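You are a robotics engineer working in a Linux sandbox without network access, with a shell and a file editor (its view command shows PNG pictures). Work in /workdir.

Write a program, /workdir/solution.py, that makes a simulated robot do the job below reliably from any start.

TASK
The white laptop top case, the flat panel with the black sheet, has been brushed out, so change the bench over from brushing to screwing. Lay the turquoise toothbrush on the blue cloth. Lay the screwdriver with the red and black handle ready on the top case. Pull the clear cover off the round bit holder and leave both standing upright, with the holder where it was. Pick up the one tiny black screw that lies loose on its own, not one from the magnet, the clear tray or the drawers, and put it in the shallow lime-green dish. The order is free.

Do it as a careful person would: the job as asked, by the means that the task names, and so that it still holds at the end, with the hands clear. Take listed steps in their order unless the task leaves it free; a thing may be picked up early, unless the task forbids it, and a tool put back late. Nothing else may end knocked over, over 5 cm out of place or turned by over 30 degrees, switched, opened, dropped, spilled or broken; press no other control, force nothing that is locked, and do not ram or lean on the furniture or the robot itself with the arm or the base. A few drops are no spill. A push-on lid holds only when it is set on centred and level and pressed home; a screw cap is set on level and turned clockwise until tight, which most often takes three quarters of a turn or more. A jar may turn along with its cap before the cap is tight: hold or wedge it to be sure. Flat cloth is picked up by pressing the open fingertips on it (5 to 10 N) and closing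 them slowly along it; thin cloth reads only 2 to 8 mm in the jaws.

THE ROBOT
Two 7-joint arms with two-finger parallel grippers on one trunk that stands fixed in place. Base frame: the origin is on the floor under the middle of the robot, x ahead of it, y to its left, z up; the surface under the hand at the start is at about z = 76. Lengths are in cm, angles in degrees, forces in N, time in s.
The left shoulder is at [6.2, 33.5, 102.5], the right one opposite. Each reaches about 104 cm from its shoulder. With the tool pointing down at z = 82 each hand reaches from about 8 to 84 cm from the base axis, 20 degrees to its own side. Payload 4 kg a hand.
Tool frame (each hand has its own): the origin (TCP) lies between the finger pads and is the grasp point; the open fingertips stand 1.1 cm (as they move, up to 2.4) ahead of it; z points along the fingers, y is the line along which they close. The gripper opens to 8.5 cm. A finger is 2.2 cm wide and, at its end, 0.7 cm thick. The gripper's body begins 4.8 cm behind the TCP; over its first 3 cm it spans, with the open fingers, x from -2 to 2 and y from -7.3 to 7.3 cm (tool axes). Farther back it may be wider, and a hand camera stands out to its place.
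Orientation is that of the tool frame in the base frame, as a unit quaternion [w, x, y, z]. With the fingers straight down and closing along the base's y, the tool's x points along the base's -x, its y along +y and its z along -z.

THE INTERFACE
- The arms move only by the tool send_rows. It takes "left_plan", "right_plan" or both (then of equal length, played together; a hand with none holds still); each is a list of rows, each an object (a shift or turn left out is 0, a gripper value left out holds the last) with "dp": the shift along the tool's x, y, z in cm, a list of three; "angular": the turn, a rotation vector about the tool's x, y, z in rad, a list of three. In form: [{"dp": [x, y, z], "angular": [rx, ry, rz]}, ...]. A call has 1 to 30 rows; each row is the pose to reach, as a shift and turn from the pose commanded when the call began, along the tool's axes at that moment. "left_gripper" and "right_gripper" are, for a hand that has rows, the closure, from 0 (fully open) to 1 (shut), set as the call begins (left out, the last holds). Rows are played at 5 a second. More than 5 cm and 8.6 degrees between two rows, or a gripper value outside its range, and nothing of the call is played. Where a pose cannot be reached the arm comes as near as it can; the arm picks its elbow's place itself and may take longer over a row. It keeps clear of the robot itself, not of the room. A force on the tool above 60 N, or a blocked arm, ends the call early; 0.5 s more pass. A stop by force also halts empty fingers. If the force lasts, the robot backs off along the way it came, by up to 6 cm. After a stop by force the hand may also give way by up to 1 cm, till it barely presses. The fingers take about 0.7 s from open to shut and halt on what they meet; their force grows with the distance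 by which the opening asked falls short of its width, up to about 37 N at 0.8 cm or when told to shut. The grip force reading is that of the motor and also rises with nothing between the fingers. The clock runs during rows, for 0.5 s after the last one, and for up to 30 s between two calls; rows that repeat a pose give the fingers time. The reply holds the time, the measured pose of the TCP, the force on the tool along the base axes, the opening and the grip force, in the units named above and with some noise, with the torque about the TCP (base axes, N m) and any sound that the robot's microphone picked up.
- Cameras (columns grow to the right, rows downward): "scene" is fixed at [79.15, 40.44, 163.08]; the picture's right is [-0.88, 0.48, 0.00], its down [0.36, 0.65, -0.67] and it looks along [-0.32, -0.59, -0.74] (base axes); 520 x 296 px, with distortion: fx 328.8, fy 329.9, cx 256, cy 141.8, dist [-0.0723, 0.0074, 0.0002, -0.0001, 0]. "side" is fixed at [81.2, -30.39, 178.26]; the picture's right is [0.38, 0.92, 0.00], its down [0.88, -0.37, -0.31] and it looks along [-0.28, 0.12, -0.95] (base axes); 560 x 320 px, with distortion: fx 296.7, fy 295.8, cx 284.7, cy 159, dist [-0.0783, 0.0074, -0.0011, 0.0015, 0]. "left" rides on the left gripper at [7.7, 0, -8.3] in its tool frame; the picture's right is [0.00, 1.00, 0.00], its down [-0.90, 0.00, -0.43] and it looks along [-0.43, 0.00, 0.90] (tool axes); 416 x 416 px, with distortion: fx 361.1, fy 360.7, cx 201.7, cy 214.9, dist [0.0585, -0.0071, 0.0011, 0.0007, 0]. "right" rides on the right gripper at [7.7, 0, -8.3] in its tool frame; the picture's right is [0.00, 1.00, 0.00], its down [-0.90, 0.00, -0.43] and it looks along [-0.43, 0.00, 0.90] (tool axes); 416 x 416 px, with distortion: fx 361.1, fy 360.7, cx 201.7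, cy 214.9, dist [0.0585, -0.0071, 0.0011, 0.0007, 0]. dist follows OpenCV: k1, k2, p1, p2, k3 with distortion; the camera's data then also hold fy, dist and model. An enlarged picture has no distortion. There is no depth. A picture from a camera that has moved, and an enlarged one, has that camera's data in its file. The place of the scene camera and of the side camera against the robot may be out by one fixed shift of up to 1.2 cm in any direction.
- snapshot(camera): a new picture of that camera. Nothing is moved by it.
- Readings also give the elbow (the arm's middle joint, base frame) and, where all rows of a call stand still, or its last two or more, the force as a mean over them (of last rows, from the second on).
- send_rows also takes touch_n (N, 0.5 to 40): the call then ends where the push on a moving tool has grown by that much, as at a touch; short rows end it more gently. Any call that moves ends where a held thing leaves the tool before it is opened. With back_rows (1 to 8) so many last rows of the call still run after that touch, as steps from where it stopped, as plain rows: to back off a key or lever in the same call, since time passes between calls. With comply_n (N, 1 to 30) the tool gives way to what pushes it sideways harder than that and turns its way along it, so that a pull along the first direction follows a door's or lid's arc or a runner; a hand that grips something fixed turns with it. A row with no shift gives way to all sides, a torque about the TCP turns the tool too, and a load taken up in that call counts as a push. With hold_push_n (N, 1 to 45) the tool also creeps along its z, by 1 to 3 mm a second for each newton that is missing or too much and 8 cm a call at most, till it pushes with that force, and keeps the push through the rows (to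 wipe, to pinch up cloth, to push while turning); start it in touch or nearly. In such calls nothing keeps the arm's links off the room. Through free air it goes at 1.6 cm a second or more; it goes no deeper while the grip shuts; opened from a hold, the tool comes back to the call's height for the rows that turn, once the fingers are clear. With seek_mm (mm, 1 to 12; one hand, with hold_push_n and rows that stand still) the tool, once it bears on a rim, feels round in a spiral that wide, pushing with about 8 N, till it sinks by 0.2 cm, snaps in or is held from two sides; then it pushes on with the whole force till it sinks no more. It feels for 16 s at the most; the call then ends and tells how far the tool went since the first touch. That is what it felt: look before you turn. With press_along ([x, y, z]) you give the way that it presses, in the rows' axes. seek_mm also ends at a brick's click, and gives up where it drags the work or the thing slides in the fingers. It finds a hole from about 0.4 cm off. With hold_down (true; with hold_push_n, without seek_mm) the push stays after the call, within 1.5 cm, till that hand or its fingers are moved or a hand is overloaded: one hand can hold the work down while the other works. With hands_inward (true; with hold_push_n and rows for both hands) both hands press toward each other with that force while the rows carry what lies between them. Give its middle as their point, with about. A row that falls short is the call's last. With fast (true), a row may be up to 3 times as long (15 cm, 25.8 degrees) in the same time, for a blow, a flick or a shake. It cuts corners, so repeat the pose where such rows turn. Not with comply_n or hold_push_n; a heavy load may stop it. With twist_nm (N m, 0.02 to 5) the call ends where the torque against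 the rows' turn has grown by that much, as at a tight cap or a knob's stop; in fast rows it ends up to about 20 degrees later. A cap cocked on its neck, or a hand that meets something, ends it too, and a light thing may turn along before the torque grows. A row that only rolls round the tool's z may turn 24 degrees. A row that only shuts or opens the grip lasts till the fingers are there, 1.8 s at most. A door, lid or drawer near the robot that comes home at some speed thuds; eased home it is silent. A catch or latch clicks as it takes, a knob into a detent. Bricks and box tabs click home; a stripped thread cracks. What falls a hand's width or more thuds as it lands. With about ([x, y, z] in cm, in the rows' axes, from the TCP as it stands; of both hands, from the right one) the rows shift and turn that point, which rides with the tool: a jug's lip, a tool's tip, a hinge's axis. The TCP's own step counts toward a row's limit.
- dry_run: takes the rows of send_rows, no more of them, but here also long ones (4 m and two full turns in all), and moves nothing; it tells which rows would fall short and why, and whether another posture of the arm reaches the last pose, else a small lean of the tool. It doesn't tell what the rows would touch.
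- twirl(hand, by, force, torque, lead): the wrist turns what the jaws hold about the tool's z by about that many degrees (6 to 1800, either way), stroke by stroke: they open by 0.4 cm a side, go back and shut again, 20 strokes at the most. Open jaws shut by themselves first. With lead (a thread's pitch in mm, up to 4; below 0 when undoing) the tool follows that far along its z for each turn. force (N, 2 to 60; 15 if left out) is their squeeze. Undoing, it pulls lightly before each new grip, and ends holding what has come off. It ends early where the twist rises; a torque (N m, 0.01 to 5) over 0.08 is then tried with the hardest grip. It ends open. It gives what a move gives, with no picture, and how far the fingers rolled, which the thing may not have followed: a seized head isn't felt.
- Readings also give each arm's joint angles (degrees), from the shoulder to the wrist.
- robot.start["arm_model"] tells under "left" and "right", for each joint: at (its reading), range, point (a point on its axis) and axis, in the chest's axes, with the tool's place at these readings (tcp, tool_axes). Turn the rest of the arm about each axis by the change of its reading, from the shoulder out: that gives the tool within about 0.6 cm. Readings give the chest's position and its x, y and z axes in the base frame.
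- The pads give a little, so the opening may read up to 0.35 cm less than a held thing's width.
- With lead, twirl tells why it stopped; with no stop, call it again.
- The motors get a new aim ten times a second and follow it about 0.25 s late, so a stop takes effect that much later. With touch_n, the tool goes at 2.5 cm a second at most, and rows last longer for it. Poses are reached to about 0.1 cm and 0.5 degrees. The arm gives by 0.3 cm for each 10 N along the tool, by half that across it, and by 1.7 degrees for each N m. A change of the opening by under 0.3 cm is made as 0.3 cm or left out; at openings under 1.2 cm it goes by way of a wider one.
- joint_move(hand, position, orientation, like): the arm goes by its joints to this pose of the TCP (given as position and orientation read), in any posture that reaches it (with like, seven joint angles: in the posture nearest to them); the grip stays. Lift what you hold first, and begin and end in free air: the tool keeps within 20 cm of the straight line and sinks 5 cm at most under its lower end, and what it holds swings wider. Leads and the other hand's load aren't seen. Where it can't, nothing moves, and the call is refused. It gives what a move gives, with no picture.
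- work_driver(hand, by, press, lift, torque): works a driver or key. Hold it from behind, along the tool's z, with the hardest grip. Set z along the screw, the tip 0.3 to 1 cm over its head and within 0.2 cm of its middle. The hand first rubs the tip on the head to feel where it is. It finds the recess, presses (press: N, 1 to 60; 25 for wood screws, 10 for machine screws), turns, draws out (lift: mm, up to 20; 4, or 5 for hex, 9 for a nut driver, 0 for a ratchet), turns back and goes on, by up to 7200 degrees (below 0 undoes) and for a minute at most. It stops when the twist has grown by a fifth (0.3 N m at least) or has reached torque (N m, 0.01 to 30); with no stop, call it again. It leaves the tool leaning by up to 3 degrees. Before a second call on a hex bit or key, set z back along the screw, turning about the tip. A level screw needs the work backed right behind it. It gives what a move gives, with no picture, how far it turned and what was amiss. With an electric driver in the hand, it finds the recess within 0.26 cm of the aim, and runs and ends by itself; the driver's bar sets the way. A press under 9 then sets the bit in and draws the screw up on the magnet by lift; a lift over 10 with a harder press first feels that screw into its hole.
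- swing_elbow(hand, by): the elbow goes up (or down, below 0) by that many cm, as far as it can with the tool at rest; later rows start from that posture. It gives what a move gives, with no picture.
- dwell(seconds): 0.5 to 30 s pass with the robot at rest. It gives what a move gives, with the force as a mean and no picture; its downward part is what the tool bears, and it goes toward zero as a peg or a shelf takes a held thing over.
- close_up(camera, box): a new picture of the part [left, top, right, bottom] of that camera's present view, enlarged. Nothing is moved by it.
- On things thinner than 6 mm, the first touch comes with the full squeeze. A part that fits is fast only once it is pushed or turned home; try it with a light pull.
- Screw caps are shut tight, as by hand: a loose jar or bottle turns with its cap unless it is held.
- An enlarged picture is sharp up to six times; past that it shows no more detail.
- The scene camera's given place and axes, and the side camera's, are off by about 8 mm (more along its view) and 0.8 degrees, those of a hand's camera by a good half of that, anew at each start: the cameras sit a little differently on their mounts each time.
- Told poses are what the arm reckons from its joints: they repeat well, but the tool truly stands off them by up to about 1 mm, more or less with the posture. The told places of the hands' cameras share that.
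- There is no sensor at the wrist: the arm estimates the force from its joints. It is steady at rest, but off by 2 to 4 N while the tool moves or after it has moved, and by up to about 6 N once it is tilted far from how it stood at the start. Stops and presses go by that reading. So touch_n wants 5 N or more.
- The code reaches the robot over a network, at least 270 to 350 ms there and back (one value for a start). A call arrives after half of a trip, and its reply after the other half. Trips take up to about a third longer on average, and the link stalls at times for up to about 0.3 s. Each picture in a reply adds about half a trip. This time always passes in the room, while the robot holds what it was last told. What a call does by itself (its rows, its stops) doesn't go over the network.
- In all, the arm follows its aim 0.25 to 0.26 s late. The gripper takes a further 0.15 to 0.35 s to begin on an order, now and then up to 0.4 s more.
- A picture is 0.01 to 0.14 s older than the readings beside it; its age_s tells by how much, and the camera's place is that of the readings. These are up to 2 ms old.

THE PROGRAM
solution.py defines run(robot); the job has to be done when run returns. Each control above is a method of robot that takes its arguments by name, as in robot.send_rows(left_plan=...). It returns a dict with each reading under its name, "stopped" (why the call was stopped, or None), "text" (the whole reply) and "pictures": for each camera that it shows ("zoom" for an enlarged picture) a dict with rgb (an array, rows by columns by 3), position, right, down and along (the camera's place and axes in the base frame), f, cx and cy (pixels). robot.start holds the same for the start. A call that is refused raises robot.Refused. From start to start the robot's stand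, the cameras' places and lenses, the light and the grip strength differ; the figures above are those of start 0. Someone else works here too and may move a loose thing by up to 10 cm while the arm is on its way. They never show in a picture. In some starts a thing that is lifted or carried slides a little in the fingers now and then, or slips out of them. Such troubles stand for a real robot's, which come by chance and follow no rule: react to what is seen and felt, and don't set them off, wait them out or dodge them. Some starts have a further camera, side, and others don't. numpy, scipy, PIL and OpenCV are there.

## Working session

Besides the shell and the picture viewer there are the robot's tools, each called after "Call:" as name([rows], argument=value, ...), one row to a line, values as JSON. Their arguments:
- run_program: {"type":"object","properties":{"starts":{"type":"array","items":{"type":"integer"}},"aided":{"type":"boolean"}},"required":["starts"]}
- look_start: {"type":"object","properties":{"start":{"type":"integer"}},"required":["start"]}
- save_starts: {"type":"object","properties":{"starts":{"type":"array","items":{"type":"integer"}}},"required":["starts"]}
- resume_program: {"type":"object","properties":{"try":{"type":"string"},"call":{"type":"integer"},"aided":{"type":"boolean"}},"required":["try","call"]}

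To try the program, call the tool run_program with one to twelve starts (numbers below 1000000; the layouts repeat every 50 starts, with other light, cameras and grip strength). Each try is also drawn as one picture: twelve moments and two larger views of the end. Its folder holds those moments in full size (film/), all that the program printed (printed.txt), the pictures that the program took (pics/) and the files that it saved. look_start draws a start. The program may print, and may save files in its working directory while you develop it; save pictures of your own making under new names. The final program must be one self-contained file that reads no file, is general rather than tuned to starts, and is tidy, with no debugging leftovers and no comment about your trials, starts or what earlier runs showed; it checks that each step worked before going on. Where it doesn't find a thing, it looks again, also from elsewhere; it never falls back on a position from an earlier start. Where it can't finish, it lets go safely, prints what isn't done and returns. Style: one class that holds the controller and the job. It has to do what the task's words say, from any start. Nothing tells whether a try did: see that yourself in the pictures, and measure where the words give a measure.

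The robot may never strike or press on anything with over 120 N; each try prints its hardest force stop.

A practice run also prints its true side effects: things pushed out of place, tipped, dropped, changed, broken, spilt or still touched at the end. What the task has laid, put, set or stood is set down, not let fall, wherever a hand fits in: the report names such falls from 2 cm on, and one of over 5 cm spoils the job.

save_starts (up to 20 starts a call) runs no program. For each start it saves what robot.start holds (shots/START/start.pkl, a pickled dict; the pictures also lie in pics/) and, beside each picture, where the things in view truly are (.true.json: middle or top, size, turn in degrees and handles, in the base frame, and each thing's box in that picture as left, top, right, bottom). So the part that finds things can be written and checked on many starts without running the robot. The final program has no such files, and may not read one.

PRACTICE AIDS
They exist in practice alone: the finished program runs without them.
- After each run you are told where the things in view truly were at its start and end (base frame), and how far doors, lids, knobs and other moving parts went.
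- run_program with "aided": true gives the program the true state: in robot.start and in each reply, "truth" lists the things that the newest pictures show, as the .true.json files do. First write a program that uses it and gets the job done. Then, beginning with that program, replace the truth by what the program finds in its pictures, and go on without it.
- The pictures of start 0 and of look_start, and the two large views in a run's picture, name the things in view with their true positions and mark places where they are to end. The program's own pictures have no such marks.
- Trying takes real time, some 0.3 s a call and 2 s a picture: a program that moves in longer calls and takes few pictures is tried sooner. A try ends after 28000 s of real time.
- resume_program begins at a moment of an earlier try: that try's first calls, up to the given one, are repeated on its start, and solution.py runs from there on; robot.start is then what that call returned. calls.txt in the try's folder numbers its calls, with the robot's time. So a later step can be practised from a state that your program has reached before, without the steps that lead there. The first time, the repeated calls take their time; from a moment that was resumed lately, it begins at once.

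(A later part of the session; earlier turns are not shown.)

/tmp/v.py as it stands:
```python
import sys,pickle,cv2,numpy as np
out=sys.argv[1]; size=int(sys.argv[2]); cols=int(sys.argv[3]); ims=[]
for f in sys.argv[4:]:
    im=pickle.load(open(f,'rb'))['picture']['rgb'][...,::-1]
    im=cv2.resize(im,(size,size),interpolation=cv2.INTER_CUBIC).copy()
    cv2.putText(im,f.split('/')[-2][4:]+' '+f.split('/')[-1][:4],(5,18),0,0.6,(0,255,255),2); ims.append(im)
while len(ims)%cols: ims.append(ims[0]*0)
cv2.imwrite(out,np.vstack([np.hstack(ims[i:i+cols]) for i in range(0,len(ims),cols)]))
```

```bash
cd /workdir; grep -E "confirm \(screw|take \(|grip \(right 0\)|candidates \(screw" runs/020_start4/log.txt | cut -c1-220 | sed -n 1,52p
```

```text
#21 candidates (screw (view view view))  -> ([ 77.89 -38.14  76.55] [84.67  9.78 76.55] [ 85.02 -44.04  76.55] [ 75.59 -51.2   76.55]) 
#25 candidates (screw (view view))  -> ([ 77.92 -38.17  76.55] [ 85.16 -61.89  76.55] [ 85.29 -43.96  76.55] [ 86.7  -38.39  76.55]) 
#26 confirm (screw view [ 77.92 -38.17  76.55])  -> ([ 77.91 -38.17  76.55] None) 
#33 candidates (screw (view view))  -> ([ 77.91 -38.15  76.55] [ 85.53 -59.99  76.55] [ 85.26 -43.95  76.55] [ 85.12 -61.94  76.55]) 
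#34 confirm (screw view [ 77.91 -38.15  76.55])  -> ([ 77.9  -38.17  76.55] None) 
#39 confirm (screw view [ 77.9  -38.17  76.55])  -> ([ 77.97 -38.19  76.55] None) 
#43 grip (right 0)  -> None at [ 77.8  -38.18  78.71] F [1.4, -0.6, 3.0] w 0.48 j [-3 68  4 38 -4 69  2] t 87.8
#44 take (screw 0.00 5 0)  -> True 
#48 grip (right 0)  -> None at [ 73.82 -35.68  81.03] F [0.4, 0.6, 1.8] w 0.0 j [-1 59  4 54 -4 62  0] t 97.7
#58 candidates (screw (view view))  -> ([ 74.19 -36.41  76.55] [ 85.22 -43.92  76.55]) 
#59 confirm (screw view [ 74.19 -36.41  76.55])  -> ([ 74.19 -36.4   76.55] None) 
#64 confirm (screw view [ 74.19 -36.4   76.55])  -> ([ 74.39 -36.41  76.55] None) 
#68 grip (right 0)  -> None at [ 74.51 -36.32  78.89] F [1.5, 0.8, 6.1] w 0.0 j [-2 66  4 41 -3 72  2] t 131.4
#69 take (screw 0.00 0 0)  -> False 
#80 candidates (screw (view view))  -> ([ 74.5  -35.34  76.55] [ 85.22 -43.92  76.55] [ 80.06 -45.73  76.55]) 
#81 confirm (screw view [ 74.5  -35.34  76.55])  -> ([ 74.48 -35.37  76.55] None) 
#86 confirm (screw view [ 74.48 -35.37  76.55])  -> ([ 74.75 -35.38  76.55] None) 
#90 grip (right 0)  -> None at [ 74.81 -35.35  78.85] F [1.1, 0.4, 4.3] w 0.0 j [-1 67  3 39 -3 74  2] t 169.0
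#91 take (screw 0.00 0 0)  -> False 
#102 candidates (screw (view view))  -> ([ 74.49 -35.44  76.55] [ 85.21 -43.92  76.55] [ 98.16 -52.15  76.55]) 
#103 confirm (screw view [ 74.49 -35.44  76.55])  -> ([ 74.48 -35.46  76.55] None) 
#108 confirm (screw view [ 74.48 -35.46  76.55])  -> ([ 74.76 -35.49  76.55] None) 
#112 grip (right 0)  -> None at [ 74.9  -35.42  78.87] F [0.2, 2.2, 3.6] w 0.0 j [-1 67  3 39 -2 73  2] t 206.8
#113 take (screw 0.00 0 0)  -> False 
#124 candidates (screw (view view))  -> ([ 74.51 -35.52  76.55] [ 85.23 -43.96  76.55] [ 98.33 -52.32  76.55]) 
#125 confirm (screw view [ 74.51 -35.52  76.55])  -> ([ 74.5  -35.53  76.55] None) 
#132 candidates (screw (view view))  -> ([ 74.5  -35.51  76.55] [ 85.82 -58.2   76.55] [ 85.24 -43.94  76.55]) 
#133 confirm (screw view [ 74.5  -35.51  76.55])  -> ([ 74.51 -35.52  76.55] None) 
#138 confirm (screw view [ 74.51 -35.52  76.55])  -> ([ 74.76 -35.56  76.55] None) 
#142 grip (right 0)  -> None at [ 74.89 -35.55  78.89] F [0.3, 1.5, 5.0] w 0.0 j [-2 67  2 40 -2 73  2] t 252.5
#143 take (screw 0.00 0 0)  -> False 
#154 candidates (screw (view view))  -> ([ 74.52 -35.65  76.55] [ 85.21 -43.96  76.55]) 
#155 confirm (screw view [ 74.52 -35.65  76.55])  -> ([ 74.5  -35.67  76.55] None) 
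#160 confirm (screw view [ 74.5  -35.67  76.55])  -> ([ 74.77 -35.67  76.55] None) 
#164 grip (right 0)  -> None at [ 74.85 -35.65  78.86] F [2.2, -0.7, 5.9] w 0.0 j [-2 67  2 40 -2 72  2] t 290.6
#165 take (screw 0.00 0 0)  -> False 
#175 candidates (screw (view view))  -> ([ 74.5  -35.74  76.55] [ 85.18 -43.96  76.55] [ 98.31 -52.2   76.55]) 
#176 confirm (screw view [ 74.5  -35.74  76.55])  -> ([ 74.49 -35.75  76.55] None) 
#181 confirm (screw view [ 74.49 -35.75  76.55])  -> ([ 74.78 -35.78  76.55] None) 
#185 grip (right 0)  -> None at [ 74.8  -35.76  78.61] F [1.2, 1.8, 3.8] w 0.15 j [-2 67  2 39 -2 74  1] t 326.7
#186 take (screw 0.00 0 0)  -> True 
#190 grip (right 0)  -> None at [ 66.67 -35.14  80.92] F [1.4, 0.7, 2.1] w 0.0 j [-1 53  2 67 -2 60  1] t 335.8
#200 candidates (screw (view view))  -> ([ 66.36 -35.27  76.55] [ 85.09 -43.95  76.55]) 
#201 confirm (screw view [ 66.36 -35.27  76.55])  -> ([ 66.35 -35.27  76.55] None) 
#206 confirm (screw view [ 66.35 -35.27  76.55])  -> ([ 66.66 -35.31  76.55] None) 
#210 grip (right 0)  -> None at [ 67.46 -35.28  78.59] F [2.5, 1.9, 4.7] w 0.15 j [-2 56  1 66 -1 58  3] t 368.0
#211 take (screw 0.00 0 0)  -> True 
#215 grip (right 0)  -> None at [ 66.45 -31.14  80.9 ] F [0.5, 0.6, 0.8] w 0.0 j [ 2 53  1 68 -1 60 -1] t 376.8
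#225 candidates (screw (view view))  -> ([ 88.82 -47.99  76.55] [ 85.13 -43.87  76.55]) 
#226 confirm (screw view [ 88.82 -47.99  76.55])  -> None 
#227 confirm (screw view [ 85.13 -43.87  76.55])  -> None 
#231 candidates (screw (view view))  -> ([ 69.49 -51.72  76.55]) 
```

```bash
cd /workdir; grep -E "^#(4[0-3]|6[5-8]|8[7-9]|90|109|11[012]|18[2-5]|20[7-9]|210) (move|grip)|calibrate" runs/020_start4/log.txt | sed -E 's/j \[.*\] t/t/' | cut -c1-260; python3 /tmp/v.py /tmp/a.png 330 4 runs/020_start4/v059* runs/020_start4/v063* runs/020_start4/v064* runs/020_start4/v086* runs/020_start4/v108* runs/020_start4/v181* runs/020_start4/v224* runs/020_start4/v225*
```

```text
#18 calibrate ()  -> None ([ 0.07 -0.09  0.02  0.3  -0.45  0.54] 76.10 [1. 1. 1.])
#40 move (right [ 77.75 -38.18  81.62] (-3.84 5 0) 1)  -> None at [ 77.75 -38.17  81.58] F [1.7, -0.2, 0.5] w 1.96 t 78.8
#41 move (right [ 77.75 -38.18  80.22]) {'step': 0.5, 'touch_n': 6} -> None at [ 77.78 -38.17  80.19] F [1.0, -2.0, 2.2] w 1.96 t 80.2
#42 move (right [ 77.75 -38.18  77.62]) {'step': 0.1, 'touch_n': 5} -> stopped in row 21 (right hand): the force on the tool changed by as much as was asked; the at [ 77.8  -38.18  78.71] F [1.6, -0.6, 2.2] w 1.96 t 85.3
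#43 grip (right 0)  -> None at [ 77.8  -38.18  78.71] F [1.4, -0.6, 3.0] w 0.48 t 87.8
#65 move (right [ 74.39 -36.41  81.53] (-2.55 0 0) 1)  -> None at [ 74.41 -36.39  81.53] F [1.7, -0.8, 0.7] w 2.0 t 122.6
#66 move (right [ 74.39 -36.41  80.13]) {'step': 0.5, 'touch_n': 6} -> None at [ 74.44 -36.47  80.11] F [1.5, 1.3, 1.6] w 2.0 t 124.0
#67 move (right [ 74.39 -36.41  77.53]) {'step': 0.1, 'touch_n': 5} -> stopped in row 21 (right hand): the force on the tool changed by as much as was asked; the at [ 74.38 -36.41  78.48] F [0.9, -1.0, 2.1] w 2.0 t 129.1
#68 grip (right 0)  -> None at [ 74.51 -36.32  78.89] F [1.5, 0.8, 6.1] w 0.0 t 131.4
#87 move (right [ 74.75 -35.38  81.53] (-1.67 0 0) 1)  -> None at [ 74.74 -35.37  81.48] F [-0.1, -0.5, 1.2] w 1.96 t 160.1
#88 move (right [ 74.75 -35.38  80.13]) {'step': 0.5, 'touch_n': 6} -> None at [ 74.78 -35.46  80.12] F [0.0, 0.7, 1.0] w 1.96 t 161.6
#89 move (right [ 74.75 -35.38  77.53]) {'step': 0.1, 'touch_n': 5} -> stopped in row 22 (right hand): the force on the tool changed by as much as was asked; the at [ 74.76 -35.42  78.51] F [0.3, 0.8, 1.4] w 1.96 t 166.8
#90 grip (right 0)  -> None at [ 74.81 -35.35  78.85] F [1.1, 0.4, 4.3] w 0.0 t 169.0
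#109 move (right [ 74.76 -35.49  81.53] (-1.76 0 0) 1)  -> None at [ 74.77 -35.53  81.42] F [-0.6, 0.2, 1.3] w 2.0 t 197.8
#110 move (right [ 74.76 -35.49  80.13]) {'step': 0.5, 'touch_n': 6} -> None at [ 74.71 -35.46  80.16] F [0.5, 0.1, 1.5] w 2.0 t 199.3
#111 move (right [ 74.76 -35.49  77.53]) {'step': 0.1, 'touch_n': 5} -> stopped in row 22 (right hand): the force on the tool changed by as much as was asked; the at [ 74.78 -35.42  78.51] F [-0.2, 0.6, 2.2] w 2.0 t 204.5
#112 grip (right 0)  -> None at [ 74.9  -35.42  78.87] F [0.2, 2.2, 3.6] w 0.0 t 206.8
#182 move (right [ 74.78 -35.78  81.53] (-2.00 0 0) 1)  -> None at [ 74.8  -35.82  81.57] F [1.6, 1.2, 1.9] w 2.04 t 317.9
#183 move (right [ 74.78 -35.78  80.13]) {'step': 0.5, 'touch_n': 6} -> None at [ 74.79 -35.78  80.06] F [1.5, -0.5, 1.8] w 2.04 t 319.3
#184 move (right [ 74.78 -35.78  77.53]) {'step': 0.1, 'touch_n': 5} -> stopped in row 21 (right hand): the force on the tool changed by as much as was asked; the at [ 74.79 -35.77  78.51] F [1.3, 0.9, 2.9] w 2.04 t 324.4
#185 grip (right 0)  -> None at [ 74.8  -35.76  78.61] F [1.2, 1.8, 3.8] w 0.15 t 326.7
#207 move (right [ 67.46 -35.31  81.53] (0.00 0 0) 1)  -> None at [ 67.47 -35.29  81.49] F [0.3, 0.9, -0.4] w 1.96 t 359.6
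#208 move (right [ 67.46 -35.31  80.13]) {'step': 0.5, 'touch_n': 6} -> None at [ 67.38 -35.34  80.14] F [1.2, 1.0, -0.3] w 1.96 t 361.1
#209 move (right [ 67.46 -35.31  77.53]) {'step': 0.1, 'touch_n': 5} -> stopped in row 20 (right hand): the force on the tool changed by as much as was asked; the at [ 67.45 -35.3   78.51] F [2.4, -0.4, 2.8] w 1.96 t 365.9
#210 grip (right 0)  -> None at [ 67.46 -35.28  78.59] F [2.5, 1.9, 4.7] w 0.15 t 368.0
```

View /tmp/a.png

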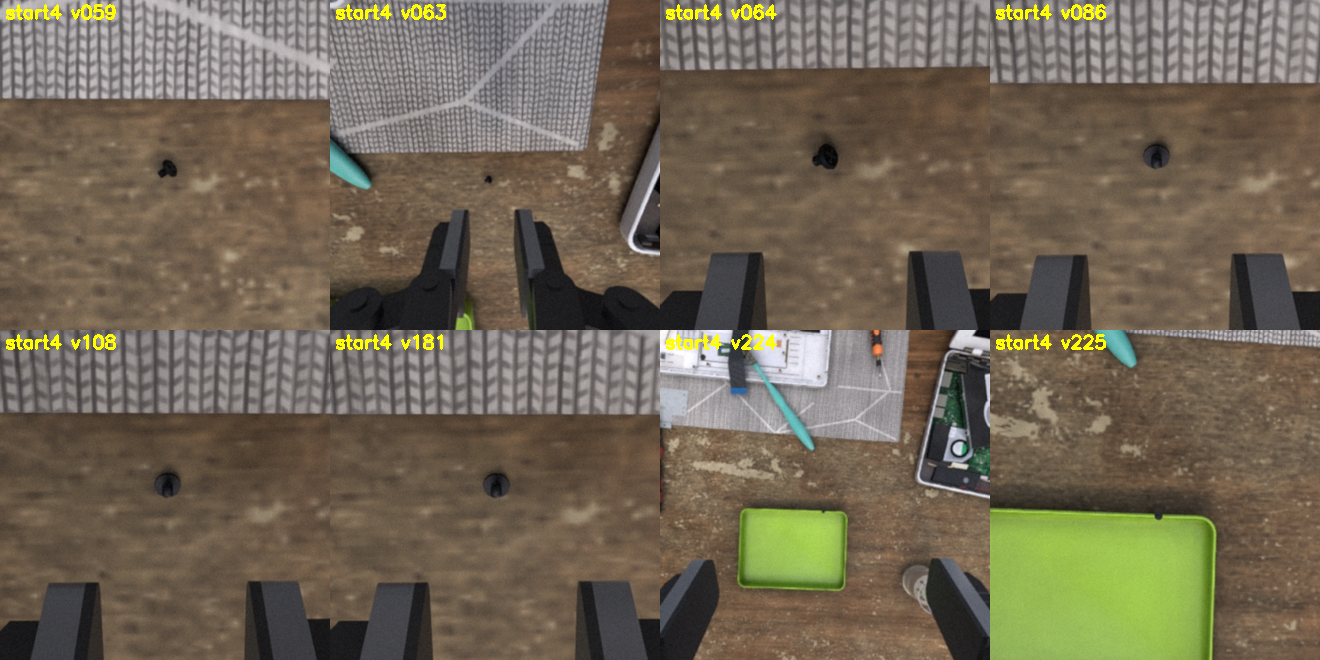

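```bash
cd /workdir; awk 'length>120{print FILENAME": "FNR": "length}' dev/main.py; python3 -m pyflakes dev/main.py 2>&1 | head; cp dev/main.py solution.py; md5sum solution.py; grep -niE "truth|debug|trial|start [0-9]|open\(" solution.py; ls runs/014_start19/pics | tail -12
```

```text
python3.13: No module named pyflakes
d55efe51a11e3654b9851b5b388d5833  solution.py
428:            trials = []
432:                trials.append((score.max(), np.unravel_index(score.argmax(), score.shape), heading, masks))
433:            _, (i, j), heading, masks = max(trials, key=lambda trial: trial[0])
259_zoom.json
259_zoom.png
261_right.json
261_right.png
262_zoom.json
262_zoom.png
265_right.json
265_right.png
266_zoom.json
266_zoom.png
267_zoom.json
267_zoom.png
```

Call:
run_program(starts=[233,234,235,236,237,238,239,240,241,242,243,244])

```text
start 233: the program ran to its end; ended at 414 s after 232 calls; force stops 0; side effects: none; picture: runs/021_start233/film.png
truly, at the start (base frame, cm): old toothbrush middle [76.0, -19.3, 77.3], turned 37.0 degrees; microfibre cloth middle [57.3, 13.8, 76.3], its own corners [[48.4, 22.0, 76.3], [49.1, 5.4, 76.3], [65.7, 5.8, 76.3], [65.1, 22.4, 76.3]], 100% lying open; red precision screwdriver middle [67.1, -2.0, 76.8], turned -90.0 degrees; laptop top case middle [88.3, -12.1, 76.8], turned -93.0 degrees; bit holder middle [51.0, -40.0, 78.3], turned -90.0 degrees; green parts dish middle [55.0, -22.0, 76.9], turned -90.0 degrees; clear bit cover middle [51.0, -40.0, 82.9], turned -90.0 degrees
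truly, at the end (base frame, cm): old toothbrush middle [57.2, 13.6, 77.3], turned 47.0 degrees; microfibre cloth middle [57.3, 13.7, 76.3], its own corners [[48.4, 22.0, 76.3], [49.0, 5.3, 76.3], [65.7, 5.8, 76.3], [65.1, 22.4, 76.3]], 100% lying open; red precision screwdriver middle [88.5, -5.2, 77.5], turned -67.0 degrees; laptop top case middle [88.3, -12.1, 76.8], turned -93.0 degrees; bit holder middle [51.0, -40.1, 78.3], turned -89.0 degrees; green parts dish middle [55.0, -22.1, 76.9], turned -90.0 degrees; clear bit cover middle [43.3, -36.1, 80.1], turned -90.0 degrees; laptop fan middle [69.9, -44.8, 77.2], turned to -0.0 degrees (shut 0.0, open 360.0); opened laptop middle [71.7, -54.3, 76.9], turned -100.0 degrees; hard drive middle [75.4, -48.2, 77.8], turned -78.0 degrees
truly, parts that move: laptop fan turns from 0 (shut) to 360 (open) degrees: -0 at the start, -0 to -0 on the way, -0 at the end; laptop lid turns from 0 (shut) to 130 (open) degrees: 108.5 at the start, 108.5 to 108.5 on the way, 108.5 at the end; spray button slides from 0 (shut) to 2 (open) mm: -0 at the start, -0 to -0 on the way, -0 at the end; top tower drawer slides from 0 (shut) to 95 (open) mm: 0 at the start, 0 to 0 on the way, 0 at the end; regulator power button slides from 0 (shut) to 2 (open) mm: -0 at the start, -0 to -0 on the way, -0 at the end; fourth tower drawer slides from 0 (shut) to 95 (open) mm: 0 at the start, 0 to 0 on the way, 0 at the end; second tower drawer slides from 0 (shut) to 95 (open) mm: 56 at the start, 56 to 56 on the way, 56 at the end
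The bench is changed over.

start 234: the program ran to its end; ended at 397 s after 211 calls; force stops 0; side effects: none; picture: runs/021_start234/film.png
truly, at the start (base frame, cm): old toothbrush middle [71.0, -24.3, 77.3], turned 37.0 degrees; microfibre cloth middle [52.3, 8.8, 76.3], its own corners [[43.4, 17.0, 76.3], [44.1, 0.4, 76.3], [60.7, 0.8, 76.3], [60.1, 17.4, 76.3]], 100% lying open; red precision screwdriver middle [62.1, -7.0, 76.8], turned -90.0 degrees; laptop top case middle [83.3, -17.1, 76.8], turned -93.0 degrees; bit holder middle [46.0, -45.0, 78.3], turned -90.0 degrees; green parts dish middle [50.0, -27.0, 76.9], turned -90.0 degrees; clear bit cover middle [46.0, -45.0, 82.9], turned -90.0 degrees; laptop fan middle [64.9, -49.8, 77.2], turned to -0.0 degrees (shut 0.0, open 360.0); touchpad bracket middle [69.8, -4.8, 76.2], turned -94.0 degrees; hard drive middle [70.4, -53.2, 77.8], turned -78.0 degrees; opened laptop middle [66.7, -59.3, 76.9], turned -100.0 degrees; antistatic wrap middle [92.2, 8.2, 99.3], its own corners [[87.0, 17.1, 100.5], [83.3, 3.7, 96.1], [97.2, 1.9, 93.3], [100.8, 14.4, 99.5]], 70% lying open; top tower drawer middle [91.5, 11.5, 96.7], slid to 0.0 (shut 0.0, open 9.5); vibration motor middle [78.6, 11.4, 76.7], turned -177.0 degrees; screw tray middle [76.3, 16.0, 77.6], turned -109.0 degrees; steel fixing tab middle [79.9, 10.0, 76.5], turned -30.0 degrees
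truly, at the end (base frame, cm): old toothbrush middle [52.3, 8.6, 77.3], turned 46.0 degrees; microfibre cloth middle [52.3, 8.7, 76.3], its own corners [[43.4, 17.0, 76.3], [44.0, 0.3, 76.3], [60.6, 0.7, 76.3], [60.1, 17.3, 76.3]], 100% lying open; red precision screwdriver middle [83.7, -9.9, 77.5], turned -68.0 degrees; laptop top case middle [83.3, -17.1, 76.8], turned -93.0 degrees; bit holder middle [46.1, -45.1, 78.3], turned -91.0 degrees; green parts dish middle [50.0, -27.2, 76.9], turned -90.0 degrees; clear bit cover middle [38.8, -40.4, 80.1], turned -91.0 degrees; laptop fan middle [64.9, -49.8, 77.2], turned to -0.0 degrees (shut 0.0, open 360.0); opened laptop middle [66.7, -59.3, 76.9], turned -100.0 degrees; hard drive middle [70.4, -53.2, 77.8], turned -78.0 degrees; laptop lid middle [78.9, -61.5, 86.6], turned to 108.5 degrees (shut 0.0, open 130.0)
truly, parts that move: laptop fan turns from 0 (shut) to 360 (open) degrees: -0 at the start, -0 to -0 on the way, -0 at the end; top tower drawer slides from 0 (shut) to 95 (open) mm: 0 at the start, 0 to 0 on the way, 0 at the end; laptop lid turns from 0 (shut) to 130 (open) degrees: 108.5 at the start, 108.5 to 108.5 on the way, 108.5 at the end; spray button slides from 0 (shut) to 2 (open) mm: -0 at the start, -0 to -0 on the way, -0 at the end; regulator power button slides from 0 (shut) to 2 (open) mm: -0 at the start, -0 to -0 on the way, -0 at the end; second tower drawer slides from 0 (shut) to 95 (open) mm: 56 at the start, 56 to 56 on the way, 56 at the end; third tower drawer slides from 0 (shut) to 95 (open) mm: 0 at the start, 0 to 0 on the way, 0 at the end; fourth tower drawer slides from 0 (shut) to 95 (open) mm: 0 at the start, 0 to 0 on the way, 0 at the end
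The bench is changed over.

start 235: the program ran to its end; ended at 391 s after 212 calls; force stops 0; side effects: none; picture: runs/021_start235/film.png
truly, at the start (base frame, cm): old toothbrush middle [81.0, -24.3, 77.3], turned 37.0 degrees; microfibre cloth middle [62.3, 8.8, 76.3], its own corners [[53.4, 17.0, 76.3], [54.1, 0.4, 76.3], [70.7, 0.8, 76.3], [70.1, 17.4, 76.3]], 100% lying open; red precision screwdriver middle [72.1, -7.0, 76.8], turned -90.0 degrees; laptop top case middle [93.3, -17.1, 76.8], turned -93.0 degrees; bit holder middle [56.0, -45.0, 78.3], turned -90.0 degrees; green parts dish middle [60.0, -27.0, 76.9], turned -90.0 degrees; clear bit cover middle [56.0, -45.0, 82.9], turned -90.0 degrees; driver bit middle [54.6, -45.0, 80.9], turned -90.0 degrees; laptop fan middle [74.9, -49.8, 77.2], turned to -0.0 degrees (shut 0.0, open 360.0); hard drive middle [80.4, -53.2, 77.8], turned -78.0 degrees; opened laptop middle [76.7, -59.3, 76.9], turned -100.0 degrees
truly, at the end (base frame, cm): old toothbrush middle [62.3, 8.8, 77.3], turned 47.0 degrees; microfibre cloth middle [62.3, 8.7, 76.3], its own corners [[53.4, 17.0, 76.3], [54.0, 0.4, 76.3], [70.6, 0.7, 76.3], [70.1, 17.4, 76.3]], 100% lying open; red precision screwdriver middle [93.6, -10.0, 77.5], turned -70.0 degrees; laptop top case middle [93.3, -17.1, 76.8], turned -93.0 degrees; bit holder middle [56.0, -44.9, 78.3], turned -90.0 degrees; green parts dish middle [60.0, -26.9, 76.9], turned -90.0 degrees; clear bit cover middle [48.1, -41.0, 80.1], turned -90.0 degrees; laptop fan middle [74.9, -49.8, 77.2], turned to -0.0 degrees (shut 0.0, open 360.0)
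truly, parts that move: laptop fan turns from 0 (shut) to 360 (open) degrees: -0 at the start, -0 to -0 on the way, -0 at the end; top tower drawer slides from 0 (shut) to 95 (open) mm: 0 at the start, 0 to 0 on the way, 0 at the end; fourth tower drawer slides from 0 (shut) to 95 (open) mm: 0 at the start, 0 to 0 on the way, 0 at the end; second tower drawer slides from 0 (shut) to 95 (open) mm: 56 at the start, 56 to 56 on the way, 56 at the end; spray button slides from 0 (shut) to 2 (open) mm: -0 at the start, -0 to -0 on the way, -0 at the end; laptop lid turns from 0 (shut) to 130 (open) degrees: 108.5 at the start, 108.5 to 108.5 on the way, 108.5 at the end
The bench is changed over.

start 236: the program ran to its end; ended at 389 s after 214 calls; force stops 0; side effects: none; picture: runs/021_start236/film.png
truly, at the start (base frame, cm): old toothbrush middle [76.0, -24.3, 77.3], turned 37.0 degrees; microfibre cloth middle [57.3, 8.8, 76.3], its own corners [[48.4, 17.0, 76.3], [49.1, 0.4, 76.3], [65.7, 0.8, 76.3], [65.1, 17.4, 76.3]], 100% lying open; red precision screwdriver middle [67.1, -7.0, 76.8], turned -90.0 degrees; laptop top case middle [88.3, -17.1, 76.8], turned -93.0 degrees; bit holder middle [51.0, -45.0, 78.3], turned -90.0 degrees; green parts dish middle [55.0, -27.0, 76.9], turned -90.0 degrees; clear bit cover middle [51.0, -45.0, 82.9], turned -90.0 degrees; touchpad bracket middle [74.8, -4.8, 76.2], turned -94.0 degrees; screw tray middle [81.3, 16.0, 77.6], turned -109.0 degrees; antistatic wrap middle [97.2, 8.1, 99.3], its own corners [[92.0, 17.0, 100.5], [88.3, 3.7, 96.1], [102.2, 1.9, 93.3], [105.8, 14.3, 99.5]], 70% lying open; vibration motor middle [83.6, 11.4, 76.7], turned -177.0 degrees
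truly, at the end (base frame, cm): old toothbrush middle [57.3, 8.6, 77.3], turned 45.0 degrees; microfibre cloth middle [57.3, 8.8, 76.3], its own corners [[48.4, 17.0, 76.3], [49.1, 0.4, 76.3], [65.7, 0.8, 76.3], [65.1, 17.4, 76.3]], 100% lying open; red precision screwdriver middle [88.6, -10.1, 77.5], turned -68.0 degrees; laptop top case middle [88.3, -17.1, 76.8], turned -93.0 degrees; bit holder middle [51.1, -45.0, 78.3], turned -90.0 degrees; green parts dish middle [55.0, -27.0, 76.9], turned -90.0 degrees; clear bit cover middle [43.5, -40.7, 80.1], turned -90.0 degrees; laptop fan middle [69.9, -49.8, 77.2], turned to -0.0 degrees (shut 0.0, open 360.0); opened laptop middle [71.7, -59.3, 76.9], turned -100.0 degrees; hard drive middle [75.4, -53.2, 77.8], turned -78.0 degrees
truly, parts that move: laptop fan turns from 0 (shut) to 360 (open) degrees: -0 at the start, -0 to -0 on the way, -0 at the end; laptop lid turns from 0 (shut) to 130 (open) degrees: 108.5 at the start, 108.5 to 108.5 on the way, 108.5 at the end; spray button slides from 0 (shut) to 2 (open) mm: -0 at the start, -0 to -0 on the way, -0 at the end; top tower drawer slides from 0 (shut) to 95 (open) mm: 0 at the start, 0 to 0 on the way, 0 at the end; fourth tower drawer slides from 0 (shut) to 95 (open) mm: 0 at the start, 0 to 0 on the way, 0 at the end; second tower drawer slides from 0 (shut) to 95 (open) mm: 56 at the start, 56 to 56 on the way, 56 at the end
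The bench is changed over.

start 237: the program ran to its end; ended at 377 s after 214 calls; force stops 0; side effects: none; picture: runs/021_start237/film.png
truly, at the start (base frame, cm): old toothbrush middle [76.0, -19.3, 77.3], turned 37.0 degrees; microfibre cloth middle [57.3, 13.8, 76.3], its own corners [[48.4, 22.0, 76.3], [49.1, 5.4, 76.3], [65.7, 5.8, 76.3], [65.1, 22.4, 76.3]], 100% lying open; red precision screwdriver middle [67.1, -2.0, 76.8], turned -90.0 degrees; laptop top case middle [88.3, -12.1, 76.8], turned -93.0 degrees; bit holder middle [51.0, -40.0, 78.3], turned -90.0 degrees; green parts dish middle [55.0, -22.0, 76.9], turned -90.0 degrees; clear bit cover middle [51.0, -40.0, 82.9], turned -90.0 degrees; laptop fan middle [69.9, -44.8, 77.2], turned to -0.0 degrees (shut 0.0, open 360.0)
truly, at the end (base frame, cm): old toothbrush middle [57.2, 13.7, 77.3], turned 46.0 degrees; microfibre cloth middle [57.2, 13.7, 76.3], its own corners [[48.4, 22.0, 76.3], [48.9, 5.4, 76.3], [65.5, 5.7, 76.3], [65.1, 22.3, 76.3]], 100% lying open; red precision screwdriver middle [88.7, -5.1, 77.5], turned -68.0 degrees; laptop top case middle [88.3, -12.1, 76.8], turned -93.0 degrees; bit holder middle [51.0, -40.0, 78.3], turned -90.0 degrees; green parts dish middle [55.0, -21.8, 76.9], turned -90.0 degrees; clear bit cover middle [43.4, -35.9, 80.1], turned -90.0 degrees; laptop fan middle [69.9, -44.8, 77.2], turned to -0.0 degrees (shut 0.0, open 360.0); opened laptop middle [71.7, -54.3, 76.9], turned -100.0 degrees; hard drive middle [75.4, -48.2, 77.8], turned -78.0 degrees
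truly, parts that move: laptop fan turns from 0 (shut) to 360 (open) degrees: -0 at the start, -0 to -0 on the way, -0 at the end; laptop lid turns from 0 (shut) to 130 (open) degrees: 108.5 at the start, 108.5 to 108.5 on the way, 108.5 at the end; spray button slides from 0 (shut) to 2 (open) mm: -0 at the start, -0 to -0 on the way, -0 at the end; top tower drawer slides from 0 (shut) to 95 (open) mm: 0 at the start, 0 to 0 on the way, 0 at the end; fourth tower drawer slides from 0 (shut) to 95 (open) mm: 0 at the start, 0 to 0 on the way, 0 at the end; second tower drawer slides from 0 (shut) to 95 (open) mm: 56 at the start, 56 to 56 on the way, 56 at the end
The bench is changed over.

start 238: the program ran to its end; ended at 373 s after 212 calls; force stops 0; side effects: none; picture: runs/021_start238/film.png
truly, at the start (base frame, cm): old toothbrush middle [71.0, -24.3, 77.3], turned 37.0 degrees; microfibre cloth middle [52.3, 8.8, 76.3], its own corners [[43.4, 17.0, 76.3], [44.1, 0.4, 76.3], [60.7, 0.8, 76.3], [60.1, 17.4, 76.3]], 100% lying open; red precision screwdriver middle [62.1, -7.0, 76.8], turned -90.0 degrees; laptop top case middle [83.3, -17.1, 76.8], turned -93.0 degrees; bit holder middle [46.0, -45.0, 78.3], turned -90.0 degrees; green parts dish middle [50.0, -27.0, 76.9], turned -90.0 degrees; clear bit cover middle [46.0, -45.0, 82.9], turned -90.0 degrees; laptop fan middle [64.9, -49.8, 77.2], turned to -0.0 degrees (shut 0.0, open 360.0)
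truly, at the end (base frame, cm): old toothbrush middle [52.2, 8.8, 77.3], turned 46.0 degrees; microfibre cloth middle [52.2, 8.7, 76.3], its own corners [[43.4, 17.0, 76.3], [43.9, 0.4, 76.3], [60.5, 0.6, 76.3], [60.1, 17.3, 76.3]], 100% lying open; red precision screwdriver middle [83.5, -10.0, 77.4], turned -68.0 degrees; laptop top case middle [83.3, -17.1, 76.8], turned -93.0 degrees; bit holder middle [45.9, -44.9, 78.3], turned -90.0 degrees; green parts dish middle [50.0, -27.0, 76.9], turned -90.0 degrees; clear bit cover middle [38.6, -40.2, 80.1], turned -90.0 degrees; laptop fan middle [64.9, -49.8, 77.2], turned to -0.0 degrees (shut 0.0, open 360.0); opened laptop middle [66.7, -59.3, 76.9], turned -100.0 degrees; hard drive middle [70.4, -53.2, 77.8], turned -78.0 degrees; cartridge fuse middle [78.1, 39.8, 76.3], turned -101.0 degrees; laptop lid middle [78.9, -61.5, 86.6], turned to 108.5 degrees (shut 0.0, open 130.0); cartridge fuse middle [77.6, 35.6, 76.3], turned -101.0 degrees
truly, parts that move: laptop fan turns from 0 (shut) to 360 (open) degrees: -0 at the start, -0 to -0 on the way, -0 at the end; laptop lid turns from 0 (shut) to 130 (open) degrees: 108.5 at the start, 108.5 to 108.5 on the way, 108.5 at the end; spray button slides from 0 (shut) to 2 (open) mm: -0 at the start, -0 to -0 on the way, -0 at the end; top tower drawer slides from 0 (shut) to 95 (open) mm: 0 at the start, 0 to 0 on the way, 0 at the end; regulator power button slides from 0 (shut) to 2 (open) mm: -0 at the start, -0 to -0 on the way, -0 at the end; fourth tower drawer slides from 0 (shut) to 95 (open) mm: 0 at the start, 0 to 0 on the way, 0 at the end; second tower drawer slides from 0 (shut) to 95 (open) mm: 56 at the start, 56 to 56 on the way, 56 at the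 end; tape roll turns from 0 (shut) to 360 (open) degrees: -0 at the start, -0 to -0 on the way, -0 at the end
The bench is changed over.

start 239: the program ran to its end; ended at 382 s after 213 calls; force stops 0; side effects: none; picture: runs/021_start239/film.png
truly, at the start (base frame, cm): old toothbrush middle [81.0, -24.3, 77.3], turned 37.0 degrees; microfibre cloth middle [62.3, 8.8, 76.3], its own corners [[53.4, 17.0, 76.3], [54.1, 0.4, 76.3], [70.7, 0.8, 76.3], [70.1, 17.4, 76.3]], 100% lying open; red precision screwdriver middle [72.1, -7.0, 76.8], turned -90.0 degrees; laptop top case middle [93.3, -17.1, 76.8], turned -93.0 degrees; bit holder middle [56.0, -45.0, 78.3], turned -90.0 degrees; green parts dish middle [60.0, -27.0, 76.9], turned -90.0 degrees; clear bit cover middle [56.0, -45.0, 82.9], turned -90.0 degrees
truly, at the end (base frame, cm): old toothbrush middle [62.4, 8.8, 77.3], turned 45.0 degrees; microfibre cloth middle [62.3, 8.8, 76.3], its own corners [[53.4, 17.0, 76.3], [54.0, 0.4, 76.3], [70.7, 0.8, 76.3], [70.1, 17.4, 76.3]], 100% lying open; red precision screwdriver middle [93.7, -10.1, 77.5], turned -69.0 degrees; laptop top case middle [93.3, -17.1, 76.8], turned -93.0 degrees; bit holder middle [56.0, -45.0, 78.3], turned -90.0 degrees; green parts dish middle [60.0, -27.1, 76.9], turned -90.0 degrees; clear bit cover middle [48.3, -41.1, 80.1], turned -91.0 degrees; opened laptop middle [76.7, -59.3, 76.9], turned -100.0 degrees
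truly, parts that move: laptop fan turns from 0 (shut) to 360 (open) degrees: -0 at the start, -0 to -0 on the way, -0 at the end; top tower drawer slides from 0 (shut) to 95 (open) mm: 0 at the start, 0 to 0 on the way, 0 at the end; fourth tower drawer slides from 0 (shut) to 95 (open) mm: 0 at the start, 0 to 0 on the way, 0 at the end; second tower drawer slides from 0 (shut) to 95 (open) mm: 56 at the start, 56 to 56 on the way, 56 at the end; spray button slides from 0 (shut) to 2 (open) mm: -0 at the start, -0 to -0 on the way, -0 at the end; laptop lid turns from 0 (shut) to 130 (open) degrees: 108.5 at the start, 108.5 to 108.5 on the way, 108.5 at the end
The bench is changed over.

start 240: the program ran to its end; ended at 383 s after 213 calls; force stops 0; side effects: none; picture: runs/021_start240/film.png
truly, at the start (base frame, cm): old toothbrush middle [76.0, -24.3, 77.3], turned 37.0 degrees; microfibre cloth middle [57.3, 8.8, 76.3], its own corners [[48.4, 17.0, 76.3], [49.1, 0.4, 76.3], [65.7, 0.8, 76.3], [65.1, 17.4, 76.3]], 100% lying open; red precision screwdriver middle [67.1, -7.0, 76.8], turned -90.0 degrees; laptop top case middle [88.3, -17.1, 76.8], turned -93.0 degrees; bit holder middle [51.0, -45.0, 78.3], turned -90.0 degrees; green parts dish middle [55.0, -27.0, 76.9], turned -90.0 degrees; clear bit cover middle [51.0, -45.0, 82.9], turned -90.0 degrees; touchpad bracket middle [74.8, -4.8, 76.2], turned -94.0 degrees; laptop fan middle [69.9, -49.8, 77.2], turned to -0.0 degrees (shut 0.0, open 360.0); hard drive middle [75.4, -53.2, 77.8], turned -78.0 degrees; opened laptop middle [71.7, -59.3, 76.9], turned -100.0 degrees; screw tray middle [81.3, 16.0, 77.6], turned -109.0 degrees; vibration motor middle [83.6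, 11.4, 76.7], turned -177.0 degrees; steel fixing tab middle [84.9, 10.0, 76.5], turned -30.0 degrees; keyboard ribbon middle [81.8, -18.5, 77.2], its own corners [[76.8, -17.2, 76.5], [76.8, -19.6, 76.9], [86.8, -19.9, 77.0], [87.0, -17.5, 77.0]], 100% lying open; antistatic wrap middle [97.2, 8.2, 99.3], its own corners [[92.0, 17.1, 100.5], [88.3, 3.7, 96.1], [102.2, 1.9, 93.3], [105.8, 14.4, 99.5]], 70% lying open
truly, at the end (base frame, cm): old toothbrush middle [57.5, 8.8, 77.3], turned 45.0 degrees; microfibre cloth middle [57.3, 8.8, 76.3], its own corners [[48.4, 17.0, 76.3], [49.0, 0.4, 76.3], [65.7, 0.8, 76.3], [65.1, 17.4, 76.3]], 100% lying open; red precision screwdriver middle [88.7, -9.9, 77.5], turned -68.0 degrees; laptop top case middle [88.3, -17.1, 76.8], turned -93.0 degrees; bit holder middle [51.1, -45.0, 78.3], turned -90.0 degrees; green parts dish middle [55.0, -26.8, 76.9], turned -90.0 degrees; clear bit cover middle [43.3, -40.3, 80.1], turned -90.0 degrees; laptop fan middle [69.9, -49.8, 77.2], turned to -0.0 degrees (shut 0.0, open 360.0); opened laptop middle [71.7, -59.3, 76.9], turned -100.0 degrees; hard drive middle [75.4, -53.2, 77.8], turned -78.0 degrees
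truly, parts that move: laptop fan turns from 0 (shut) to 360 (open) degrees: -0 at the start, -0 to -0 on the way, -0 at the end; laptop lid turns from 0 (shut) to 130 (open) degrees: 108.5 at the start, 108.5 to 108.5 on the way, 108.5 at the end; spray button slides from 0 (shut) to 2 (open) mm: -0 at the start, -0 to -0 on the way, -0 at the end; top tower drawer slides from 0 (shut) to 95 (open) mm: 0 at the start, 0 to 0 on the way, 0 at the end; fourth tower drawer slides from 0 (shut) to 95 (open) mm: 0 at the start, 0 to 0 on the way, 0 at the end; second tower drawer slides from 0 (shut) to 95 (open) mm: 56 at the start, 56 to 56 on the way, 56 at the end
The bench is changed over.

start 241: the program ran to its end; ended at 388 s after 216 calls; force stops 0; side effects: none; picture: runs/021_start241/film.png
truly, at the start (base frame, cm): old toothbrush middle [71.0, -24.3, 77.3], turned 37.0 degrees; microfibre cloth middle [52.3, 8.8, 76.3], its own corners [[43.4, 17.0, 76.3], [44.1, 0.4, 76.3], [60.7, 0.8, 76.3], [60.1, 17.4, 76.3]], 100% lying open; red precision screwdriver middle [62.1, -7.0, 76.8], turned -90.0 degrees; laptop top case middle [83.3, -17.1, 76.8], turned -93.0 degrees; bit holder middle [46.0, -45.0, 78.3], turned -90.0 degrees; green parts dish middle [50.0, -27.0, 76.9], turned -90.0 degrees; clear bit cover middle [46.0, -45.0, 82.9], turned -90.0 degrees; laptop fan middle [64.9, -49.8, 77.2], turned to -0.0 degrees (shut 0.0, open 360.0); hard drive middle [70.4, -53.2, 77.8], turned -78.0 degrees; opened laptop middle [66.7, -59.3, 76.9], turned -100.0 degrees; laptop lid middle [78.9, -61.5, 86.6], turned to 108.5 degrees (shut 0.0, open 130.0)
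truly, at the end (base frame, cm): old toothbrush middle [52.3, 8.8, 77.3], turned 45.0 degrees; microfibre cloth middle [52.3, 8.8, 76.3], its own corners [[43.4, 17.0, 76.3], [44.0, 0.4, 76.3], [60.7, 0.8, 76.3], [60.1, 17.4, 76.3]], 100% lying open; red precision screwdriver middle [83.9, -9.9, 77.4], turned -69.0 degrees; laptop top case middle [83.3, -17.1, 76.8], turned -93.0 degrees; bit holder middle [46.1, -45.0, 78.3], turned -91.0 degrees; green parts dish middle [50.0, -27.2, 76.9], turned -90.0 degrees; clear bit cover middle [38.9, -40.3, 80.1], turned -91.0 degrees; laptop fan middle [64.9, -49.8, 77.2], turned to -0.0 degrees (shut 0.0, open 360.0); opened laptop middle [66.7, -59.3, 76.9], turned -100.0 degrees; hard drive middle [70.4, -53.2, 77.8], turned -78.0 degrees; laptop lid middle [78.9, -61.5, 86.6], turned to 108.5 degrees (shut 0.0, open 130.0); cartridge fuse middle [77.6, 35.6, 76.3], turned -101.0 degrees
truly, parts that move: laptop fan turns from 0 (shut) to 360 (open) degrees: -0 at the start, -0 to -0 on the way, -0 at the end; laptop lid turns from 0 (shut) to 130 (open) degrees: 108.5 at the start, 108.5 to 108.5 on the way, 108.5 at the end; spray button slides from 0 (shut) to 2 (open) mm: -0 at the start, -0 to -0 on the way, -0 at the end; top tower drawer slides from 0 (shut) to 95 (open) mm: 0 at the start, 0 to 0 on the way, 0 at the end; regulator power button slides from 0 (shut) to 2 (open) mm: -0 at the start, -0 to -0 on the way, -0 at the end; fourth tower drawer slides from 0 (shut) to 95 (open) mm: 0 at the start, 0 to 0 on the way, 0 at the end; second tower drawer slides from 0 (shut) to 95 (open) mm: 56 at the start, 56 to 56 on the way, 56 at the end
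The bench is changed over.

start 242: the program ran to its end; ended at 375 s after 211 calls; force stops 0; side effects: none; picture: runs/021_start242/film.png
truly, at the start (base frame, cm): old toothbrush middle [81.0, -24.3, 77.3], turned 37.0 degrees; microfibre cloth middle [62.3, 8.8, 76.3], its own corners [[53.4, 17.0, 76.3], [54.1, 0.4, 76.3], [70.7, 0.8, 76.3], [70.1, 17.4, 76.3]], 100% lying open; red precision screwdriver middle [72.1, -7.0, 76.8], turned -90.0 degrees; laptop top case middle [93.3, -17.1, 76.8], turned -93.0 degrees; bit holder middle [56.0, -45.0, 78.3], turned -90.0 degrees; green parts dish middle [60.0, -27.0, 76.9], turned -90.0 degrees; clear bit cover middle [56.0, -45.0, 82.9], turned -90.0 degrees; touchpad bracket middle [79.8, -4.8, 76.2], turned -94.0 degrees; laptop fan middle [74.9, -49.8, 77.2], turned to -0.0 degrees (shut 0.0, open 360.0)
truly, at the end (base frame, cm): old toothbrush middle [62.4, 8.8, 77.3], turned 46.0 degrees; microfibre cloth middle [62.3, 8.8, 76.3], its own corners [[53.4, 17.0, 76.3], [54.1, 0.4, 76.3], [70.7, 0.8, 76.3], [70.1, 17.4, 76.3]], 100% lying open; red precision screwdriver middle [93.6, -10.1, 77.5], turned -67.0 degrees; laptop top case middle [93.3, -17.1, 76.8], turned -93.0 degrees; bit holder middle [56.1, -45.0, 78.3], turned -90.0 degrees; green parts dish middle [60.0, -26.8, 76.9], turned -90.0 degrees; clear bit cover middle [48.3, -41.1, 80.1], turned -91.0 degrees; laptop fan middle [74.9, -49.8, 77.2], turned to -0.0 degrees (shut 0.0, open 360.0); opened laptop middle [76.7, -59.3, 76.9], turned -100.0 degrees
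truly, parts that move: laptop fan turns from 0 (shut) to 360 (open) degrees: -0 at the start, -0 to -0 on the way, -0 at the end; top tower drawer slides from 0 (shut) to 95 (open) mm: 0 at the start, 0 to 0 on the way, 0 at the end; fourth tower drawer slides from 0 (shut) to 95 (open) mm: 0 at the start, 0 to 0 on the way, 0 at the end; second tower drawer slides from 0 (shut) to 95 (open) mm: 56 at the start, 56 to 56 on the way, 56 at the end; spray button slides from 0 (shut) to 2 (open) mm: -0 at the start, -0 to -0 on the way, -0 at the end; laptop lid turns from 0 (shut) to 130 (open) degrees: 108.5 at the start, 108.5 to 108.5 on the way, 108.5 at the end
The bench is changed over.

start 243: the program ran to its end; ended at 375 s after 211 calls; force stops 0; side effects: none; picture: runs/021_start243/film.png
truly, at the start (base frame, cm): old toothbrush middle [76.0, -24.3, 77.3], turned 37.0 degrees; microfibre cloth middle [57.3, 8.8, 76.3], its own corners [[48.4, 17.0, 76.3], [49.1, 0.4, 76.3], [65.7, 0.8, 76.3], [65.1, 17.4, 76.3]], 100% lying open; red precision screwdriver middle [67.1, -7.0, 76.8], turned -90.0 degrees; laptop top case middle [88.3, -17.1, 76.8], turned -93.0 degrees; bit holder middle [51.0, -45.0, 78.3], turned -90.0 degrees; green parts dish middle [55.0, -27.0, 76.9], turned -90.0 degrees; clear bit cover middle [51.0, -45.0, 82.9], turned -90.0 degrees
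truly, at the end (base frame, cm): old toothbrush middle [57.4, 8.8, 77.3], turned 46.0 degrees; microfibre cloth middle [57.3, 8.8, 76.3], its own corners [[48.4, 17.0, 76.3], [49.0, 0.4, 76.3], [65.6, 0.8, 76.3], [65.1, 17.4, 76.3]], 100% lying open; red precision screwdriver middle [88.6, -9.9, 77.5], turned -68.0 degrees; laptop top case middle [88.3, -17.1, 76.8], turned -93.0 degrees; bit holder middle [50.9, -45.0, 78.3], turned -90.0 degrees; green parts dish middle [55.0, -26.7, 76.9], turned -90.0 degrees; clear bit cover middle [43.4, -40.7, 80.1], turned -90.0 degrees; laptop fan middle [69.9, -49.8, 77.2], turned to -0.0 degrees (shut 0.0, open 360.0); opened laptop middle [71.7, -59.3, 76.9], turned -100.0 degrees; hard drive middle [75.4, -53.2, 77.8], turned -78.0 degrees
truly, parts that move: laptop fan turns from 0 (shut) to 360 (open) degrees: -0 at the start, -0 to -0 on the way, -0 at the end; laptop lid turns from 0 (shut) to 130 (open) degrees: 108.5 at the start, 108.5 to 108.5 on the way, 108.5 at the end; spray button slides from 0 (shut) to 2 (open) mm: -0 at the start, -0 to -0 on the way, -0 at the end; top tower drawer slides from 0 (shut) to 95 (open) mm: 0 at the start, 0 to 0 on the way, 0 at the end; regulator power button slides from 0 (shut) to 2 (open) mm: -0 at the start, -0 to -0 on the way, -0 at the end; fourth tower drawer slides from 0 (shut) to 95 (open) mm: 0 at the start, 0 to 0 on the way, 0 at the end; second tower drawer slides from 0 (shut) to 95 (open) mm: 56 at the start, 56 to 56 on the way, 56 at the end
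The bench is changed over.

start 244: the program ran to its end; ended at 397 s after 214 calls; force stops 0; side effects: none; picture: runs/021_start244/film.png
truly, at the start (base frame, cm): old toothbrush middle [71.0, -24.3, 77.3], turned 37.0 degrees; microfibre cloth middle [52.3, 8.8, 76.3], its own corners [[43.4, 17.0, 76.3], [44.1, 0.4, 76.3], [60.7, 0.8, 76.3], [60.1, 17.4, 76.3]], 100% lying open; red precision screwdriver middle [62.1, -7.0, 76.8], turned -90.0 degrees; laptop top case middle [83.3, -17.1, 76.8], turned -93.0 degrees; bit holder middle [46.0, -45.0, 78.3], turned -90.0 degrees; green parts dish middle [50.0, -27.0, 76.9], turned -90.0 degrees; clear bit cover middle [46.0, -45.0, 82.9], turned -90.0 degrees; laptop fan middle [64.9, -49.8, 77.2], turned to -0.0 degrees (shut 0.0, open 360.0); hard drive middle [70.4, -53.2, 77.8], turned -78.0 degrees; opened laptop middle [66.7, -59.3, 76.9], turned -100.0 degrees
truly, at the end (base frame, cm): old toothbrush middle [52.2, 8.5, 77.3], turned 46.0 degrees; microfibre cloth middle [52.3, 8.7, 76.3], its own corners [[43.4, 17.0, 76.3], [44.0, 0.3, 76.3], [60.6, 0.7, 76.3], [60.0, 17.3, 76.3]], 100% lying open; red precision screwdriver middle [83.7, -10.0, 77.5], turned -70.0 degrees; laptop top case middle [83.3, -17.1, 76.8], turned -93.0 degrees; bit holder middle [46.1, -45.1, 78.3], turned -91.0 degrees; green parts dish middle [50.0, -27.1, 76.9], turned -90.0 degrees; clear bit cover middle [38.6, -40.5, 80.1], turned -91.0 degrees; laptop fan middle [64.9, -49.8, 77.2], turned to -0.0 degrees (shut 0.0, open 360.0); opened laptop middle [66.7, -59.3, 76.9], turned -100.0 degrees; hard drive middle [70.4, -53.2, 77.8], turned -78.0 degrees; laptop lid middle [78.9,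 -61.5, 86.6], turned to 108.5 degrees (shut 0.0, open 130.0)
truly, parts that move: laptop fan turns from 0 (shut) to 360 (open) degrees: -0 at the start, -0 to -0 on the way, -0 at the end; laptop lid turns from 0 (shut) to 130 (open) degrees: 108.5 at the start, 108.5 to 108.5 on the way, 108.5 at the end; spray button slides from 0 (shut) to 2 (open) mm: -0 at the start, -0 to -0 on the way, -0 at the end; top tower drawer slides from 0 (shut) to 95 (open) mm: 0 at the start, 0 to 0 on the way, 0 at the end; regulator power button slides from 0 (shut) to 2 (open) mm: -0 at the start, -0 to -0 on the way, -0 at the end; fourth tower drawer slides from 0 (shut) to 95 (open) mm: 0 at the start, 0 to 0 on the way, 0 at the end; second tower drawer slides from 0 (shut) to 95 (open) mm: 56 at the start, 56 to 56 on the way, 56 at the end
The bench is changed over.
```

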